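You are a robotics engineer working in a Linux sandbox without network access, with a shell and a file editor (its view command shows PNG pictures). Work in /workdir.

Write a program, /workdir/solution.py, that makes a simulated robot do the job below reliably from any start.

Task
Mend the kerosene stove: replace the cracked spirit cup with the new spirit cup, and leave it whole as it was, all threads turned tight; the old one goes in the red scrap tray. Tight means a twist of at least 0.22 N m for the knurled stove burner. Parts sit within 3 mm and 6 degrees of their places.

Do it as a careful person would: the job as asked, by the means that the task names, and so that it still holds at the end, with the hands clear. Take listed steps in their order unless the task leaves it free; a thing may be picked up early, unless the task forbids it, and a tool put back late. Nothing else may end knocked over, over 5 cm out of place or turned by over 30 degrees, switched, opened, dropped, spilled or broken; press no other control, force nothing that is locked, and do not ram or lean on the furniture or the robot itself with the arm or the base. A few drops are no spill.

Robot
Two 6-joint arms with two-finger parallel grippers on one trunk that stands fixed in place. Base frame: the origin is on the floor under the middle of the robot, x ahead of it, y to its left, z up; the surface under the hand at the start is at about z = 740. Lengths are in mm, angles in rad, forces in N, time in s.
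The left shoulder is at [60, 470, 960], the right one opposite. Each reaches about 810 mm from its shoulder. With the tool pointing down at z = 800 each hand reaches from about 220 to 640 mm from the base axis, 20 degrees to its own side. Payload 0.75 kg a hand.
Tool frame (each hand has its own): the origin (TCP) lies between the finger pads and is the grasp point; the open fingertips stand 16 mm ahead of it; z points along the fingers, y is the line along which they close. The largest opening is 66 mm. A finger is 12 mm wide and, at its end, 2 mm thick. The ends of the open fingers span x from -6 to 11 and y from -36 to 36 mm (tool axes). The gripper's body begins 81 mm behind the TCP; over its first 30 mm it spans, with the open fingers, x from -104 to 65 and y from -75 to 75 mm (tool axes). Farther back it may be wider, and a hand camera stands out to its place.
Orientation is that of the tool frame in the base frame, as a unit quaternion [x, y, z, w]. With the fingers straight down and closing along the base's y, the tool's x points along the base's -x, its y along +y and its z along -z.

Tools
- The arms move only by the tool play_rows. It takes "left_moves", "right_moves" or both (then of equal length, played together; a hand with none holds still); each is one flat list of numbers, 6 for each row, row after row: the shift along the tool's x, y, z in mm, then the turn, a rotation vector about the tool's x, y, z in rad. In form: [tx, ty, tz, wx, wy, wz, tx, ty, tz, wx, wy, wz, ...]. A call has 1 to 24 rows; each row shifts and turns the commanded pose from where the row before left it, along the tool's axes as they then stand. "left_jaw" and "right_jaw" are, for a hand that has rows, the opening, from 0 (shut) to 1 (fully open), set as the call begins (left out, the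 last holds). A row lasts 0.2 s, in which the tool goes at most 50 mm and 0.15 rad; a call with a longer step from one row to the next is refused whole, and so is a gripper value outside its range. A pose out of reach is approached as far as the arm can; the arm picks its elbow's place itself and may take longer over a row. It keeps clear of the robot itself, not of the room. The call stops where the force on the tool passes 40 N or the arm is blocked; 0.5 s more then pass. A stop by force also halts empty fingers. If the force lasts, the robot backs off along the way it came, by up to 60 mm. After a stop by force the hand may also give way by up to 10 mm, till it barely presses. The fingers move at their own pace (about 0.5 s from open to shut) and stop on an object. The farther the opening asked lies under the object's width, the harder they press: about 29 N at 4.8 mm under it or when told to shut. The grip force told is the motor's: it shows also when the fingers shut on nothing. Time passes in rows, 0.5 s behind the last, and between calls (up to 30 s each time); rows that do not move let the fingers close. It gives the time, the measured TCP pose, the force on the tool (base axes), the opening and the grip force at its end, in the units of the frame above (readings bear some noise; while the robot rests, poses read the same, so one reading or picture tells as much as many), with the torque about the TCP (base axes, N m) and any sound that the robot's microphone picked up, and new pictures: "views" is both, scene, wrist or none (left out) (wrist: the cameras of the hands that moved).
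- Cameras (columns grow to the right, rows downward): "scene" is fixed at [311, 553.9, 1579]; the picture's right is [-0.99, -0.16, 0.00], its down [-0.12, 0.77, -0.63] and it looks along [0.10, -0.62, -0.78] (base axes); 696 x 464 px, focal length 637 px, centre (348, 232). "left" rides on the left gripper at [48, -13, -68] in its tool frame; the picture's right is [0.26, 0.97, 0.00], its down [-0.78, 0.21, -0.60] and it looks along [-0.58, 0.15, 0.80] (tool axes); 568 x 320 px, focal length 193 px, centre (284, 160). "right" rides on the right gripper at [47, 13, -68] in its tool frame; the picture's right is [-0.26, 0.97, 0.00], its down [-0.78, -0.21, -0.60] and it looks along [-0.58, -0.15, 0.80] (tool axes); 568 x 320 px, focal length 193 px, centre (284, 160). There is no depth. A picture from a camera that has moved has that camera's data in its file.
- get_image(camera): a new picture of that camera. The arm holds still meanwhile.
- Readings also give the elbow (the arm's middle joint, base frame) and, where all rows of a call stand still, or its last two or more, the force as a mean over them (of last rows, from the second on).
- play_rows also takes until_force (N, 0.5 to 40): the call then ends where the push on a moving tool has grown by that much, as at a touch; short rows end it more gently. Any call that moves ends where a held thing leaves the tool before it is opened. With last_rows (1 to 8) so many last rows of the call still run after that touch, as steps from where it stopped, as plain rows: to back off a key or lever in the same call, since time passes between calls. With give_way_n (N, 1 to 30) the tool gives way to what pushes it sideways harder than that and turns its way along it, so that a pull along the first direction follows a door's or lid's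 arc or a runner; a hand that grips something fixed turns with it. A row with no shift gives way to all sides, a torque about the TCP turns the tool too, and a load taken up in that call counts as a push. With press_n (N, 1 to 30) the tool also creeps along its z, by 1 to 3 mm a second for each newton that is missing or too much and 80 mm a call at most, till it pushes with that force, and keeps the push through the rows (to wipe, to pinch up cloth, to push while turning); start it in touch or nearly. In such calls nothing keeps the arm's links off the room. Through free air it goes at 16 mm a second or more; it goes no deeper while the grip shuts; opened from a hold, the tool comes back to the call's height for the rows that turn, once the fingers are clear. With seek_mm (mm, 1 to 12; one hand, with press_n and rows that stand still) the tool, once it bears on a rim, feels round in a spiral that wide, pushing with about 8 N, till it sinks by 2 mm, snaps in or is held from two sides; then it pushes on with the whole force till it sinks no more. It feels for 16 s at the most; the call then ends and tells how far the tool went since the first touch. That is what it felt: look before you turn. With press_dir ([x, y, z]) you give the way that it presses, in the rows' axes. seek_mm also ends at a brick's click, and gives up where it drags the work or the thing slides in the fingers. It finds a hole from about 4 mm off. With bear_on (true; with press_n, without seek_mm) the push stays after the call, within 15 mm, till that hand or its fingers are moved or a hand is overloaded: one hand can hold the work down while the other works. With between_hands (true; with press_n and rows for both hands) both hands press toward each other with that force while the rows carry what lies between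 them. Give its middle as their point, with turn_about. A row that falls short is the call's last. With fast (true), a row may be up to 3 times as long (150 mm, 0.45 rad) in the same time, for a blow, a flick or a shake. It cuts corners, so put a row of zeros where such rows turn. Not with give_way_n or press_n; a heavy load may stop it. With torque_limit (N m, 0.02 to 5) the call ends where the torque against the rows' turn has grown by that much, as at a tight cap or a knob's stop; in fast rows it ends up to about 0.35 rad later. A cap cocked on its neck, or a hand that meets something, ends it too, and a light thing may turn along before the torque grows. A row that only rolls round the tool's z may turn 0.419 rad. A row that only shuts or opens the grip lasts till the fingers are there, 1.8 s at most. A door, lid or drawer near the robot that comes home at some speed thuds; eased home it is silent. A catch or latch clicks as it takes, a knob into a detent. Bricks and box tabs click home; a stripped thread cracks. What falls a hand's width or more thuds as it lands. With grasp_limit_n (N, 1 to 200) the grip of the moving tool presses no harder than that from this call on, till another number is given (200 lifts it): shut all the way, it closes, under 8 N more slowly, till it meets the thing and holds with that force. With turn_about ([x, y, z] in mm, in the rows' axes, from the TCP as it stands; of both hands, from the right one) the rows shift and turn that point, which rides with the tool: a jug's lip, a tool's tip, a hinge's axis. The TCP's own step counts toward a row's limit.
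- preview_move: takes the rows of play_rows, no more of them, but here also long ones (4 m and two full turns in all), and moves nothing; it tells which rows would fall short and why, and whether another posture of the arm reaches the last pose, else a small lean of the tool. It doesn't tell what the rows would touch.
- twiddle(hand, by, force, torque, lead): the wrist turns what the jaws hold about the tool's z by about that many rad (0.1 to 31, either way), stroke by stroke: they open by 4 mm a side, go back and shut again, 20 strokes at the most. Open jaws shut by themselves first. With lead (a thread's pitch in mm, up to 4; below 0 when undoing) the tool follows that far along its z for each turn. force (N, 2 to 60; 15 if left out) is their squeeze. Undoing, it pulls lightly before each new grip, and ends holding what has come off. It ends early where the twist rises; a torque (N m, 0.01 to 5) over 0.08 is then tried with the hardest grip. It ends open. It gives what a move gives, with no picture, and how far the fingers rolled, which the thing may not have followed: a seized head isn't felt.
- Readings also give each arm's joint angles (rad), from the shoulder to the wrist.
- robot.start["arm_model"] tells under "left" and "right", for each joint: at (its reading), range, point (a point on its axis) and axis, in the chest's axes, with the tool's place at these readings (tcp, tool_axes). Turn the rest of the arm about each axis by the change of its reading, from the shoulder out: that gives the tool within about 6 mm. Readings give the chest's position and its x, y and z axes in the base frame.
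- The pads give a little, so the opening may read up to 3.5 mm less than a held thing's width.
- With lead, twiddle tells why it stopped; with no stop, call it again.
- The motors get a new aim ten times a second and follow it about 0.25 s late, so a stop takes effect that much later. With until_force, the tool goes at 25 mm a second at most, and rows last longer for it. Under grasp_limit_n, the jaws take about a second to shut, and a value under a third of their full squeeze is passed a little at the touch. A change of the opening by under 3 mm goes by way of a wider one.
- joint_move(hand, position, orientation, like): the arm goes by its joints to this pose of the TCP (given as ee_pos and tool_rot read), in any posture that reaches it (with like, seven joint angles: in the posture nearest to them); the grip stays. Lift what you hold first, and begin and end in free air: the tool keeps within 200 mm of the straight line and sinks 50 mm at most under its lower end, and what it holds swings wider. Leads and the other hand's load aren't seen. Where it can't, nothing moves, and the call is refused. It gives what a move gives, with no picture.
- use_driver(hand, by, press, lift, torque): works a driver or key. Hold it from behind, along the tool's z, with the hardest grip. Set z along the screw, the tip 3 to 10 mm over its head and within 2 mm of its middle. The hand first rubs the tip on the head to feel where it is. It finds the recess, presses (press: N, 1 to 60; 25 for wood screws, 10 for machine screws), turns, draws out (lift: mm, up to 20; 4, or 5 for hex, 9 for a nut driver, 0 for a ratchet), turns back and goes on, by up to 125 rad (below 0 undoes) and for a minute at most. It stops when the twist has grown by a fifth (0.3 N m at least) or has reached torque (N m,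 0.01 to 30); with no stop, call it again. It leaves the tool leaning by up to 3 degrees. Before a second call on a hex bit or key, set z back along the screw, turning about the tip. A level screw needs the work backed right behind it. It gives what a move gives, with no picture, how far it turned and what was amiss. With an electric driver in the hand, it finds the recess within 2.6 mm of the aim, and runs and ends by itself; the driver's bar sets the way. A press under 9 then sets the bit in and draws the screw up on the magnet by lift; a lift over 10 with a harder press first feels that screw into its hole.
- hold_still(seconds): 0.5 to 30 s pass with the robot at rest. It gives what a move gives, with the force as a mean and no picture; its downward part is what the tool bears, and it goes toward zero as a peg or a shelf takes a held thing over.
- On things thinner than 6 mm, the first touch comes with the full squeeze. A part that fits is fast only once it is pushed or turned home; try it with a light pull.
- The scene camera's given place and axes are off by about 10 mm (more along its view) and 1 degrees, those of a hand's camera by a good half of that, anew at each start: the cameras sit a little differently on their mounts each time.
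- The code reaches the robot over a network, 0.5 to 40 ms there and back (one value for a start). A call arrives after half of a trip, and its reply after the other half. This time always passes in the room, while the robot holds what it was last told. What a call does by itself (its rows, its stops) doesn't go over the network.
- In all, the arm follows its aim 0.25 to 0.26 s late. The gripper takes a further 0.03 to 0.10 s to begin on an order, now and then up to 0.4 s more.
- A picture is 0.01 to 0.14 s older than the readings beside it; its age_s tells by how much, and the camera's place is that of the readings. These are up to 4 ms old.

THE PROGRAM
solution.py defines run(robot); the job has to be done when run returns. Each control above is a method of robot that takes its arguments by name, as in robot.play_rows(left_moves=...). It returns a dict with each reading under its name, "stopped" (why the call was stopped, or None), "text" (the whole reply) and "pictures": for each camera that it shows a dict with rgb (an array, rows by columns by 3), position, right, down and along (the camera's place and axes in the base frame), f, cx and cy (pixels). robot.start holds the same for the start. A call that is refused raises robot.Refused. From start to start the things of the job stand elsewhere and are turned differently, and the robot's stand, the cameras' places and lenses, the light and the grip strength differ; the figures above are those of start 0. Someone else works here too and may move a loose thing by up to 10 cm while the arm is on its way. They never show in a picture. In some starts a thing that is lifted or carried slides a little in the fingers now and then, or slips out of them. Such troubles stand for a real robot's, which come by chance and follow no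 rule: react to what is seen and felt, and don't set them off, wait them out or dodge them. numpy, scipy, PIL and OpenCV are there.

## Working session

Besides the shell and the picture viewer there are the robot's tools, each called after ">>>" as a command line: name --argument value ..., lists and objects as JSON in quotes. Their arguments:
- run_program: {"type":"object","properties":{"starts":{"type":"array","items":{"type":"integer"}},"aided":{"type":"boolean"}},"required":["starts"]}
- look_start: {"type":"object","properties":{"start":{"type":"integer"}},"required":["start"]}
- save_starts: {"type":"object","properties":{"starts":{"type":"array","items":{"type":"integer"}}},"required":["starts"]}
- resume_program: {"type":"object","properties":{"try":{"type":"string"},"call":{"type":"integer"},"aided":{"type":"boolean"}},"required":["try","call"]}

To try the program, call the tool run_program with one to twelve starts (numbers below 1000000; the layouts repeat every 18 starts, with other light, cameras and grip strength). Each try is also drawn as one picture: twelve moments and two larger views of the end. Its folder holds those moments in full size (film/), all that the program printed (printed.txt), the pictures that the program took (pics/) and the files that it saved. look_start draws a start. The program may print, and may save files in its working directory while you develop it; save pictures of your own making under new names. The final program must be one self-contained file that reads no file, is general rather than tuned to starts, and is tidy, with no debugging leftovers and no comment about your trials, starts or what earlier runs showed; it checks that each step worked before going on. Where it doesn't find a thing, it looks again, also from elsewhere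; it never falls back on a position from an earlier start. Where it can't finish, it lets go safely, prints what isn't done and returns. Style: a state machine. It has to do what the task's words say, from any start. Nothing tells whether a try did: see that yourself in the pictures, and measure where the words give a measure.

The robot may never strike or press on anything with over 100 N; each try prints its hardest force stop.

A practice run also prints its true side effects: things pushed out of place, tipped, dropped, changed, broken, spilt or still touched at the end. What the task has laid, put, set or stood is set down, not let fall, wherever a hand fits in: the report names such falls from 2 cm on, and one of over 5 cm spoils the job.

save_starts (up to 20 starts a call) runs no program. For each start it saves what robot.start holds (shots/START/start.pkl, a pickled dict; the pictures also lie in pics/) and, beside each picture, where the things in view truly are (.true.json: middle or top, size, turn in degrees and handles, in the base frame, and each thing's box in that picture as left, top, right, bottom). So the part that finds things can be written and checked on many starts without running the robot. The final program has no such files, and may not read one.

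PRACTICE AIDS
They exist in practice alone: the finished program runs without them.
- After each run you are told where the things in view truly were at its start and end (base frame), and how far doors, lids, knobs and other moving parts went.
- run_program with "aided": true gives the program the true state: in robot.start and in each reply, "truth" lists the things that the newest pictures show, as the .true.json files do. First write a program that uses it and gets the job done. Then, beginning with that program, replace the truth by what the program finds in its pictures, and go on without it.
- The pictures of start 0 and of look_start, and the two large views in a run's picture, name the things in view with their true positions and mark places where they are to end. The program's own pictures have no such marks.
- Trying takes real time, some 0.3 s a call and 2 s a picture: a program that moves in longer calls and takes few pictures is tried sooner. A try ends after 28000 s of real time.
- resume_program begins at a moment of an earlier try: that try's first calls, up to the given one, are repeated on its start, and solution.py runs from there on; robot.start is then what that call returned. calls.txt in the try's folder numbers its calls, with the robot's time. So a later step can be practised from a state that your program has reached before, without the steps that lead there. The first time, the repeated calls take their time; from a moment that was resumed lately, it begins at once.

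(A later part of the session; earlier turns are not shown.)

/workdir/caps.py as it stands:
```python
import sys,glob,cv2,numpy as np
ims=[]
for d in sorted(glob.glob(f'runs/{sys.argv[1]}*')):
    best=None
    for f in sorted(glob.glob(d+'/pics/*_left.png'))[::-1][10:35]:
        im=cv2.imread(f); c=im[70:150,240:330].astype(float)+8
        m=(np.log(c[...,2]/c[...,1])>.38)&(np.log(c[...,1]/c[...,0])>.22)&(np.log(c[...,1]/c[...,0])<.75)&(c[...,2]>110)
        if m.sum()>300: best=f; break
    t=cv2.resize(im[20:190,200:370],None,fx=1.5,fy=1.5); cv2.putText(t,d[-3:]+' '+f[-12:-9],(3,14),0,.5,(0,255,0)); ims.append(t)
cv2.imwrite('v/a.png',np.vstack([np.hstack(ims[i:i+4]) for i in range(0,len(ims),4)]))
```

View /workdir/v/a.png

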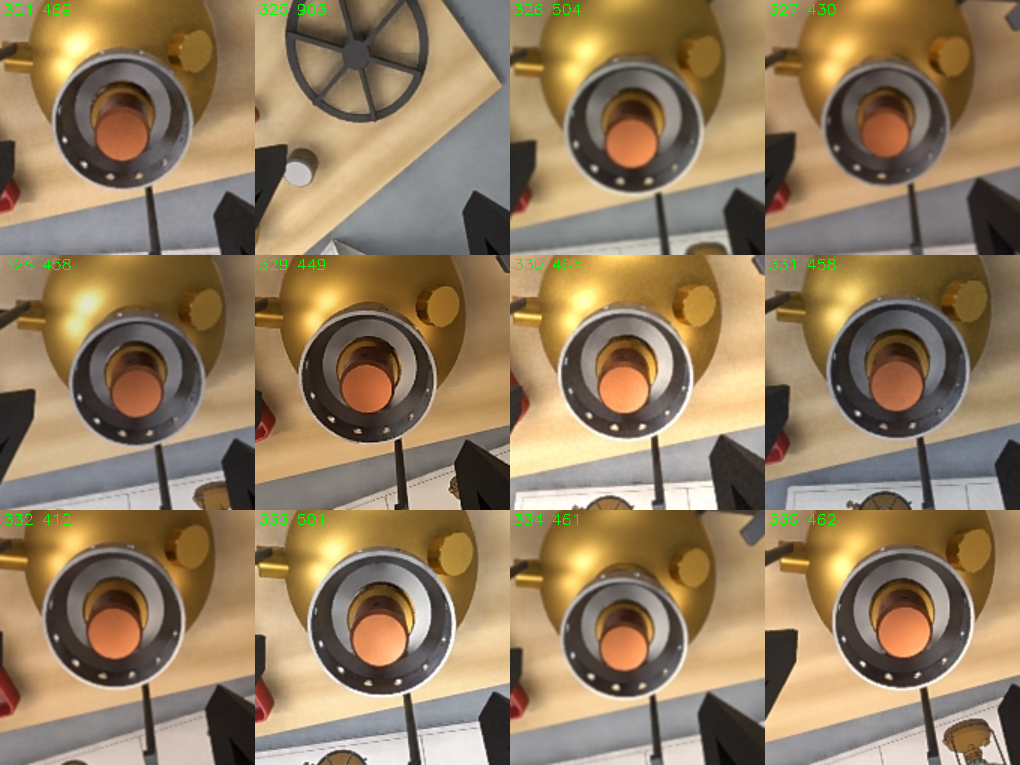

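>>> run_program --starts '[400,401,402,403,404,405,406,407,408,409,410,411]'

```text
start 400: the program ran to its end; ended at 695 s after 459 calls; force stops 0; side effects: none; picture: runs/036_start400/film.png
truly, at the start (base frame, mm): new spirit cup middle [287.0, 98.0, 756.0], turned -99.0 degrees; steel wind collar middle [404.0, 130.0, 880.0], turned -90.0 degrees; perforated outer cap middle [404.0, 130.0, 886.0], turned -90.0 degrees; black pan grate middle [404.0, 130.0, 915.0], turned -90.0 degrees; knurled stove burner middle [404.0, 130.0, 859.0], turned -90.0 degrees; cracked spirit cup middle [404.0, 130.0, 840.0], turned -90.0 degrees; kero scrap top [360.0, -69.0, 753.0], turned 76.0 degrees; red scrap tray middle [360.0, -69.0, 763.0], turned 76.0 degrees; brass stove tank middle [408.0, 118.0, 833.0], turned -90.0 degrees; kerosene stove board middle [379.0, 130.0, 750.0], turned -90.0 degrees
truly, at the end (base frame, mm): new spirit cup middle [402.0, 134.0, 840.0], turned -20.0 degrees; steel wind collar middle [402.0, 133.0, 880.0], turned -87.0 degrees; perforated outer cap middle [402.0, 134.0, 886.0], turned -80.0 degrees; black pan grate middle [403.0, 133.0, 915.0], turned -90.0 degrees; knurled stove burner middle [402.0, 134.0, 859.0], turned 161.0 degrees; cracked spirit cup middle [369.0, -59.0, 760.0], turned -118.0 degrees; kero scrap top [362.0, -68.0, 753.0], turned 76.0 degrees; teal pack towel middle [415.0, -612.0, 761.0], its own corners [[511.0, -531.0, 741.0], [486.0, -605.0, 741.0], [375.0, -714.0, 758.0], [432.0, -541.0, 747.0]], 22% lying open; brass stove tank middle [406.0, 122.0, 833.0], turned -90.0 degrees
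The burner is tight with 0.38 N m.
The stove is mended and the cracked cup lies in the tray.

start 401: the program ran to its end; ended at 678 s after 450 calls; force stops 0; side effects: none; picture: runs/036_start401/film.png
truly, at the start (base frame, mm): new spirit cup middle [283.0, 4.0, 756.0], turned -109.0 degrees; steel wind collar middle [404.0, 230.0, 880.0], turned -90.0 degrees; perforated outer cap middle [404.0, 230.0, 886.0], turned -90.0 degrees; black pan grate middle [404.0, 230.0, 915.0], turned -90.0 degrees; knurled stove burner middle [404.0, 230.0, 859.0], turned -90.0 degrees; cracked spirit cup middle [404.0, 230.0, 840.0], turned -90.0 degrees; kero scrap top [408.0, 64.0, 753.0], turned 7.0 degrees; teal pack towel middle [415.0, -512.0, 761.0], its own corners [[511.0, -431.0, 741.0], [486.0, -505.0, 741.0], [375.0, -614.0, 758.0], [432.0, -441.0, 747.0]], 22% lying open; brass stove tank middle [409.0, 218.0, 833.0], turned -90.0 degrees; kerosene stove board middle [379.0, 230.0, 750.0], turned -90.0 degrees; kerosene stove leaflet middle [677.0, 212.0, 873.0], turned -79.0 degrees; red scrap tray middle [408.0, 64.0, 763.0], turned 7.0 degrees; blue bandana middle [720.0, -518.0, 765.0], its own corners [[776.0, -478.0, 777.0], [863.0, -493.0, 748.0], [607.0, -496.0, 831.0], [591.0, -555.0, 740.0]], 21% lying open; red hiking sock middle [481.0, -798.0, 743.0], its own corners (two of the hem, then the upper outer ends) [[349.0, -937.0, 746.0], [560.0, -840.0, 741.0], [570.0, -616.0, 742.0], [489.0, -616.0, 745.0]], the middle of its top edge [460.0, -812.0, 742.0], 100% lying open
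truly, at the end (base frame, mm): new spirit cup middle [402.0, 233.0, 840.0], turned -110.0 degrees; steel wind collar middle [402.0, 234.0, 880.0], turned -87.0 degrees; perforated outer cap middle [402.0, 234.0, 886.0], turned -90.0 degrees; black pan grate middle [402.0, 233.0, 915.0], turned -91.0 degrees; knurled stove burner middle [402.0, 234.0, 859.0], turned 156.0 degrees; cracked spirit cup middle [407.0, 68.0, 760.0], turned -149.0 degrees; kero scrap top [407.0, 65.0, 753.0], turned 7.0 degrees; brass stove tank middle [406.0, 222.0, 833.0], turned -91.0 degrees; teal pack towel middle [415.0, -512.0, 761.0], its own corners [[511.0, -431.0, 741.0], [486.0, -505.0, 741.0], [375.0, -614.0, 758.0], [432.0, -441.0, 747.0]], 22% lying open; kerosene stove board middle [379.0, 230.0, 750.0], turned -90.0 degrees
The burner is tight with 0.37 N m.
The stove is mended and the cracked cup lies in the tray.

start 402: the program ran to its end; ended at 751 s after 487 calls; force stops 0; side effects: none; picture: runs/036_start402/film.png
truly, at the start (base frame, mm): new spirit cup middle [321.0, -3.0, 756.0], turned -9.0 degrees; steel wind collar middle [454.0, 80.0, 880.0], turned -90.0 degrees; perforated outer cap middle [454.0, 80.0, 886.0], turned -90.0 degrees; black pan grate middle [454.0, 80.0, 915.0], turned -90.0 degrees; knurled stove burner middle [454.0, 80.0, 859.0], turned -90.0 degrees; cracked spirit cup middle [454.0, 80.0, 840.0], turned -90.0 degrees; kero scrap top [457.0, -90.0, 753.0], turned 95.0 degrees; red scrap tray middle [457.0, -90.0, 763.0], turned 95.0 degrees; brass stove tank middle [458.0, 68.0, 833.0], turned -90.0 degrees; kerosene stove board middle [429.0, 80.0, 750.0], turned -90.0 degrees
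truly, at the end (base frame, mm): new spirit cup middle [450.0, 86.0, 840.0], turned 29.0 degrees; steel wind collar middle [450.0, 86.0, 880.0], turned -82.0 degrees; perforated outer cap middle [450.0, 85.0, 886.0], turned -91.0 degrees; black pan grate middle [450.0, 86.0, 915.0], turned -92.0 degrees; knurled stove burner middle [450.0, 86.0, 859.0], turned 139.0 degrees; cracked spirit cup middle [462.0, -85.0, 760.0], turned -61.0 degrees; kero scrap top [457.0, -90.0, 753.0], turned 95.0 degrees
The burner is tight with 0.40 N m.
The stove is mended and the cracked cup lies in the tray.

start 403: the program ran to its end; ended at 730 s after 476 calls; force stops 0; side effects: none; picture: runs/036_start403/film.png
truly, at the start (base frame, mm): new spirit cup middle [398.0, -14.0, 756.0], turned -115.0 degrees; steel wind collar middle [454.0, 130.0, 880.0], turned -90.0 degrees; perforated outer cap middle [454.0, 130.0, 886.0], turned -90.0 degrees; black pan grate middle [454.0, 130.0, 915.0], turned -90.0 degrees; knurled stove burner middle [454.0, 130.0, 859.0], turned -90.0 degrees; cracked spirit cup middle [454.0, 130.0, 840.0], turned -90.0 degrees; kero scrap top [494.0, -60.0, 753.0], turned -90.0 degrees; brass stove tank middle [459.0, 118.0, 833.0], turned -90.0 degrees; red scrap tray middle [494.0, -60.0, 763.0], turned -90.0 degrees; kerosene stove board middle [429.0, 130.0, 750.0], turned -90.0 degrees
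truly, at the end (base frame, mm): new spirit cup middle [449.0, 134.0, 840.0], turned -126.0 degrees; steel wind collar middle [448.0, 134.0, 880.0], turned -89.0 degrees; perforated outer cap middle [448.0, 134.0, 886.0], turned -89.0 degrees; black pan grate middle [449.0, 133.0, 915.0], turned -89.0 degrees; knurled stove burner middle [448.0, 134.0, 859.0], turned 134.0 degrees; cracked spirit cup middle [499.0, -58.0, 760.0], turned -27.0 degrees; kero scrap top [494.0, -60.0, 753.0], turned -90.0 degrees; teal pack towel middle [465.0, -612.0, 761.0], its own corners [[561.0, -531.0, 741.0], [536.0, -605.0, 741.0], [425.0, -714.0, 758.0], [482.0, -541.0, 747.0]], 22% lying open
The burner is tight with 0.36 N m.
The stove is mended and the cracked cup lies in the tray.

start 404: the program ran to its end; ended at 689 s after 448 calls; force stops 0; side effects: none; picture: runs/036_start404/film.png
truly, at the start (base frame, mm): new spirit cup middle [375.0, 24.0, 756.0], turned -53.0 degrees; steel wind collar middle [454.0, 230.0, 880.0], turned -90.0 degrees; perforated outer cap middle [454.0, 230.0, 886.0], turned -90.0 degrees; black pan grate middle [454.0, 230.0, 915.0], turned -90.0 degrees; knurled stove burner middle [454.0, 230.0, 859.0], turned -90.0 degrees; cracked spirit cup middle [454.0, 230.0, 840.0], turned -90.0 degrees; kero scrap top [494.0, 40.0, 753.0], turned -90.0 degrees; teal pack towel middle [465.0, -512.0, 761.0], its own corners [[561.0, -431.0, 741.0], [536.0, -505.0, 741.0], [425.0, -614.0, 758.0], [482.0, -441.0, 747.0]], 22% lying open; brass stove tank middle [459.0, 218.0, 833.0], turned -90.0 degrees; kerosene stove board middle [429.0, 230.0, 750.0], turned -90.0 degrees
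truly, at the end (base frame, mm): new spirit cup middle [447.0, 233.0, 840.0], turned -55.0 degrees; steel wind collar middle [447.0, 233.0, 880.0], turned -87.0 degrees; perforated outer cap middle [447.0, 233.0, 886.0], turned -78.0 degrees; black pan grate middle [447.0, 234.0, 915.0], turned -91.0 degrees; knurled stove burner middle [447.0, 233.0, 859.0], turned 157.0 degrees; cracked spirit cup middle [500.0, 40.0, 760.0], turned -87.0 degrees; kero scrap top [493.0, 40.0, 753.0], turned -90.0 degrees; teal pack towel middle [465.0, -512.0, 761.0], its own corners [[561.0, -431.0, 741.0], [536.0, -505.0, 741.0], [425.0, -614.0, 758.0], [482.0, -441.0, 747.0]], 22% lying open; brass stove tank middle [452.0, 221.0, 833.0], turned -91.0 degrees; kerosene stove board middle [429.0, 230.0, 750.0], turned -90.0 degrees
The burner is tight with 0.38 N m.
The stove is mended and the cracked cup lies in the tray.

start 405: the program ran to its end; ended at 799 s after 528 calls; force stops 0; side effects: none; picture: runs/036_start405/film.png
truly, at the start (base frame, mm): new spirit cup middle [354.0, -60.0, 756.0], turned -117.0 degrees; steel wind collar middle [454.0, 130.0, 880.0], turned -90.0 degrees; perforated outer cap middle [454.0, 130.0, 886.0], turned -90.0 degrees; black pan grate middle [454.0, 130.0, 915.0], turned -90.0 degrees; knurled stove burner middle [454.0, 130.0, 859.0], turned -90.0 degrees; cracked spirit cup middle [454.0, 130.0, 840.0], turned -90.0 degrees; kero scrap top [494.0, -60.0, 753.0], turned -90.0 degrees; red scrap tray middle [494.0, -60.0, 763.0], turned -90.0 degrees; brass stove tank middle [458.0, 118.0, 833.0], turned -90.0 degrees; kerosene stove board middle [429.0, 130.0, 750.0], turned -90.0 degrees
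truly, at the end (base frame, mm): new spirit cup middle [454.0, 130.0, 840.0], turned -55.0 degrees; steel wind collar middle [453.0, 130.0, 880.0], turned -85.0 degrees; perforated outer cap middle [454.0, 130.0, 886.0], turned -78.0 degrees; black pan grate middle [453.0, 131.0, 915.0], turned -88.0 degrees; knurled stove burner middle [453.0, 130.0, 859.0], turned 161.0 degrees; cracked spirit cup middle [492.0, -61.0, 760.0], turned -39.0 degrees; kero scrap top [494.0, -59.0, 753.0], turned -90.0 degrees; teal pack towel middle [465.0, -612.0, 761.0], its own corners [[561.0, -531.0, 741.0], [536.0, -605.0, 741.0], [425.0, -714.0, 758.0], [482.0, -541.0, 747.0]], 22% lying open
The burner is tight with 0.36 N m.
The stove is mended and the cracked cup lies in the tray.

start 406: the program ran to its end; ended at 731 s after 469 calls; force stops 0; side effects: none; picture: runs/036_start406/film.png
truly, at the start (base frame, mm): new spirit cup middle [292.0, -91.0, 756.0], turned 157.0 degrees; steel wind collar middle [404.0, 130.0, 880.0], turned -90.0 degrees; perforated outer cap middle [404.0, 130.0, 886.0], turned -90.0 degrees; black pan grate middle [404.0, 130.0, 915.0], turned -90.0 degrees; cracked spirit cup middle [404.0, 130.0, 840.0], turned -90.0 degrees; kero scrap top [444.0, -60.0, 753.0], turned -90.0 degrees; brass stove tank middle [409.0, 118.0, 833.0], turned -90.0 degrees; red scrap tray middle [444.0, -60.0, 763.0], turned -90.0 degrees; kerosene stove board middle [379.0, 130.0, 750.0], turned -90.0 degrees; kerosene stove leaflet middle [688.0, 102.0, 873.0], turned -90.0 degrees
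truly, at the end (base frame, mm): new spirit cup middle [401.0, 136.0, 840.0], turned 165.0 degrees; steel wind collar middle [400.0, 136.0, 880.0], turned -90.0 degrees; perforated outer cap middle [400.0, 136.0, 886.0], turned -90.0 degrees; black pan grate middle [401.0, 134.0, 915.0], turned -90.0 degrees; knurled stove burner middle [400.0, 136.0, 859.0], turned 141.0 degrees; cracked spirit cup middle [447.0, -60.0, 760.0], turned -69.0 degrees; kero scrap top [444.0, -60.0, 753.0], turned -90.0 degrees; teal pack towel middle [415.0, -612.0, 761.0], its own corners [[511.0, -531.0, 741.0], [486.0, -605.0, 741.0], [375.0, -714.0, 758.0], [432.0, -541.0, 747.0]], 22% lying open; brass stove tank middle [404.0, 124.0, 833.0], turned -91.0 degrees
The burner is tight with 0.40 N m.
The stove is mended and the cracked cup lies in the tray.

start 407: the program ran to its end; ended at 691 s after 455 calls; force stops 0; side effects: none; picture: runs/036_start407/film.png
truly, at the start (base frame, mm): new spirit cup middle [288.0, 68.0, 756.0], turned 170.0 degrees; steel wind collar middle [404.0, 130.0, 880.0], turned -90.0 degrees; perforated outer cap middle [404.0, 130.0, 886.0], turned -90.0 degrees; black pan grate middle [404.0, 130.0, 915.0], turned -90.0 degrees; knurled stove burner middle [404.0, 130.0, 859.0], turned -90.0 degrees; cracked spirit cup middle [404.0, 130.0, 840.0], turned -90.0 degrees; kero scrap top [345.0, -94.0, 753.0], turned -99.0 degrees; red scrap tray middle [345.0, -94.0, 763.0], turned -99.0 degrees; brass stove tank middle [409.0, 118.0, 833.0], turned -90.0 degrees; kerosene stove board middle [379.0, 130.0, 750.0], turned -90.0 degrees; kerosene stove leaflet middle [666.0, 69.0, 873.0], turned -83.0 degrees
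truly, at the end (base frame, mm): new spirit cup middle [404.0, 132.0, 840.0], turned -50.0 degrees; steel wind collar middle [403.0, 132.0, 880.0], turned -85.0 degrees; perforated outer cap middle [404.0, 133.0, 886.0], turned -87.0 degrees; black pan grate middle [403.0, 132.0, 915.0], turned -89.0 degrees; knurled stove burner middle [403.0, 132.0, 859.0], turned 160.0 degrees; cracked spirit cup middle [341.0, -85.0, 760.0], turned 92.0 degrees; kero scrap top [345.0, -94.0, 753.0], turned -99.0 degrees; teal pack towel middle [415.0, -612.0, 761.0], its own corners [[511.0, -531.0, 741.0], [486.0, -605.0, 741.0], [375.0, -714.0, 758.0], [432.0, -541.0, 747.0]], 22% lying open
The burner is tight with 0.39 N m.
The stove is mended and the cracked cup lies in the tray.

start 408: the program ran to its end; ended at 772 s after 503 calls; force stops 0; side effects: none; picture: runs/036_start408/film.png
truly, at the start (base frame, mm): new spirit cup middle [288.0, -96.0, 756.0], turned 47.0 degrees; steel wind collar middle [404.0, 30.0, 880.0], turned -90.0 degrees; perforated outer cap middle [404.0, 30.0, 886.0], turned -90.0 degrees; black pan grate middle [404.0, 30.0, 915.0], turned -90.0 degrees; knurled stove burner middle [404.0, 30.0, 859.0], turned -90.0 degrees; cracked spirit cup middle [404.0, 30.0, 840.0], turned -90.0 degrees; kero scrap top [444.0, -160.0, 753.0], turned -90.0 degrees; red scrap tray middle [444.0, -160.0, 763.0], turned -90.0 degrees; brass stove tank middle [409.0, 18.0, 833.0], turned -90.0 degrees; kerosene stove board middle [379.0, 30.0, 750.0], turned -90.0 degrees; kerosene stove leaflet middle [685.0, 2.0, 873.0], turned -94.0 degrees
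truly, at the end (base frame, mm): new spirit cup middle [403.0, 33.0, 840.0], turned 111.0 degrees; steel wind collar middle [402.0, 33.0, 880.0], turned -89.0 degrees; perforated outer cap middle [402.0, 33.0, 886.0], turned -88.0 degrees; black pan grate middle [402.0, 33.0, 915.0], turned -90.0 degrees; cracked spirit cup middle [441.0, -160.0, 760.0], turned -59.0 degrees; kero scrap top [444.0, -159.0, 753.0], turned -90.0 degrees; red scrap tray middle [444.0, -159.0, 763.0], turned -90.0 degrees
The burner is tight with 0.38 N m.
The stove is mended and the cracked cup lies in the tray.

start 409: the program ran to its end; ended at 660 s after 434 calls; force stops 0; side effects: none; picture: runs/036_start409/film.png
truly, at the start (base frame, mm): new spirit cup middle [331.0, 31.0, 756.0], turned -168.0 degrees; steel wind collar middle [404.0, 230.0, 880.0], turned -90.0 degrees; perforated outer cap middle [404.0, 230.0, 886.0], turned -90.0 degrees; black pan grate middle [404.0, 230.0, 915.0], turned -90.0 degrees; cracked spirit cup middle [404.0, 230.0, 840.0], turned -90.0 degrees; kero scrap top [444.0, 40.0, 753.0], turned -90.0 degrees; brass stove tank middle [408.0, 218.0, 833.0], turned -90.0 degrees; red scrap tray middle [444.0, 40.0, 763.0], turned -90.0 degrees; kerosene stove board middle [379.0, 230.0, 750.0], turned -90.0 degrees; kerosene stove leaflet middle [656.0, 238.0, 873.0], turned -90.0 degrees
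truly, at the end (base frame, mm): new spirit cup middle [398.0, 234.0, 840.0], turned -169.0 degrees; steel wind collar middle [397.0, 234.0, 880.0], turned -88.0 degrees; perforated outer cap middle [397.0, 235.0, 886.0], turned -88.0 degrees; black pan grate middle [397.0, 234.0, 915.0], turned -90.0 degrees; cracked spirit cup middle [446.0, 37.0, 760.0], turned -59.0 degrees; kero scrap top [444.0, 40.0, 753.0], turned -90.0 degrees; teal pack towel middle [415.0, -512.0, 761.0], its own corners [[511.0, -431.0, 741.0], [486.0, -505.0, 741.0], [375.0, -614.0, 758.0], [432.0, -441.0, 747.0]], 22% lying open; brass stove tank middle [402.0, 222.0, 833.0], turned -90.0 degrees; kerosene stove board middle [379.0, 230.0, 750.0], turned -90.0 degrees
The burner is tight with 0.39 N m.
The stove is mended and the cracked cup lies in the tray.

start 410: the program ran to its end; ended at 817 s after 521 calls; force stops 0; side effects: none; picture: runs/036_start410/film.png
truly, at the start (base frame, mm): new spirit cup middle [340.0, -136.0, 756.0], turned 95.0 degrees; steel wind collar middle [404.0, 80.0, 880.0], turned -90.0 degrees; perforated outer cap middle [404.0, 80.0, 886.0], turned -90.0 degrees; black pan grate middle [404.0, 80.0, 915.0], turned -90.0 degrees; knurled stove burner middle [404.0, 80.0, 859.0], turned -90.0 degrees; cracked spirit cup middle [404.0, 80.0, 840.0], turned -90.0 degrees; kero scrap top [444.0, -110.0, 753.0], turned -90.0 degrees; brass stove tank middle [409.0, 68.0, 833.0], turned -90.0 degrees; red scrap tray middle [444.0, -110.0, 763.0], turned -90.0 degrees; kerosene stove board middle [379.0, 80.0, 750.0], turned -90.0 degrees; kerosene stove leaflet middle [681.0, 17.0, 873.0], turned -85.0 degrees
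truly, at the end (base frame, mm): new spirit cup middle [401.0, 84.0, 840.0], turned -106.0 degrees; steel wind collar middle [401.0, 83.0, 880.0], turned -87.0 degrees; perforated outer cap middle [402.0, 83.0, 886.0], turned -90.0 degrees; black pan grate middle [401.0, 84.0, 915.0], turned -91.0 degrees; knurled stove burner middle [401.0, 83.0, 859.0], turned 141.0 degrees; cracked spirit cup middle [447.0, -112.0, 760.0], turned -60.0 degrees; kero scrap top [444.0, -110.0, 753.0], turned -90.0 degrees; teal pack towel middle [415.0, -662.0, 761.0], its own corners [[511.0, -581.0, 741.0], [486.0, -655.0, 741.0], [375.0, -764.0, 758.0], [432.0, -591.0, 747.0]], 22% lying open
Trouble in put_aside: stopped in row 3 (left hand): the held thing left the tool; the commanded pose is now the measured one
The burner is tight with 0.39 N m.
The stove is mended and the cracked cup lies in the tray.

start 411: the program ran to its end; ended at 813 s after 528 calls; force stops 0; side effects: none; picture: runs/036_start411/film.png
truly, at the start (base frame, mm): new spirit cup middle [307.0, -100.0, 756.0], turned 3.0 degrees; steel wind collar middle [454.0, 130.0, 880.0], turned -90.0 degrees; perforated outer cap middle [454.0, 130.0, 886.0], turned -90.0 degrees; black pan grate middle [454.0, 130.0, 915.0], turned -90.0 degrees; knurled stove burner middle [454.0, 130.0, 859.0], turned -90.0 degrees; cracked spirit cup middle [454.0, 130.0, 840.0], turned -90.0 degrees; kero scrap top [456.0, -46.0, 753.0], turned 101.0 degrees; brass stove tank middle [459.0, 118.0, 833.0], turned -90.0 degrees; kerosene stove board middle [429.0, 130.0, 750.0], turned -90.0 degrees; red scrap tray middle [456.0, -46.0, 763.0], turned 101.0 degrees
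truly, at the end (base frame, mm): new spirit cup middle [451.0, 132.0, 840.0], turned 64.0 degrees; steel wind collar middle [451.0, 132.0, 880.0], turned -89.0 degrees; perforated outer cap middle [451.0, 132.0, 886.0], turned -88.0 degrees; black pan grate middle [451.0, 133.0, 915.0], turned -89.0 degrees; knurled stove burner middle [450.0, 133.0, 859.0], turned 159.0 degrees; cracked spirit cup middle [456.0, -43.0, 760.0], turned -55.0 degrees; kero scrap top [456.0, -46.0, 753.0], turned 101.0 degrees; teal pack towel middle [465.0, -612.0, 761.0], its own corners [[561.0, -531.0, 741.0], [536.0, -605.0, 741.0], [425.0, -714.0, 758.0], [482.0, -541.0, 747.0]], 22% lying open
The burner is tight with 0.38 N m.
The stove is mended and the cracked cup lies in the tray.
```

```bash
cd /workdir && cp solution.py solution_036.py && python3 caps.py 036
```

```text
(no output)
```

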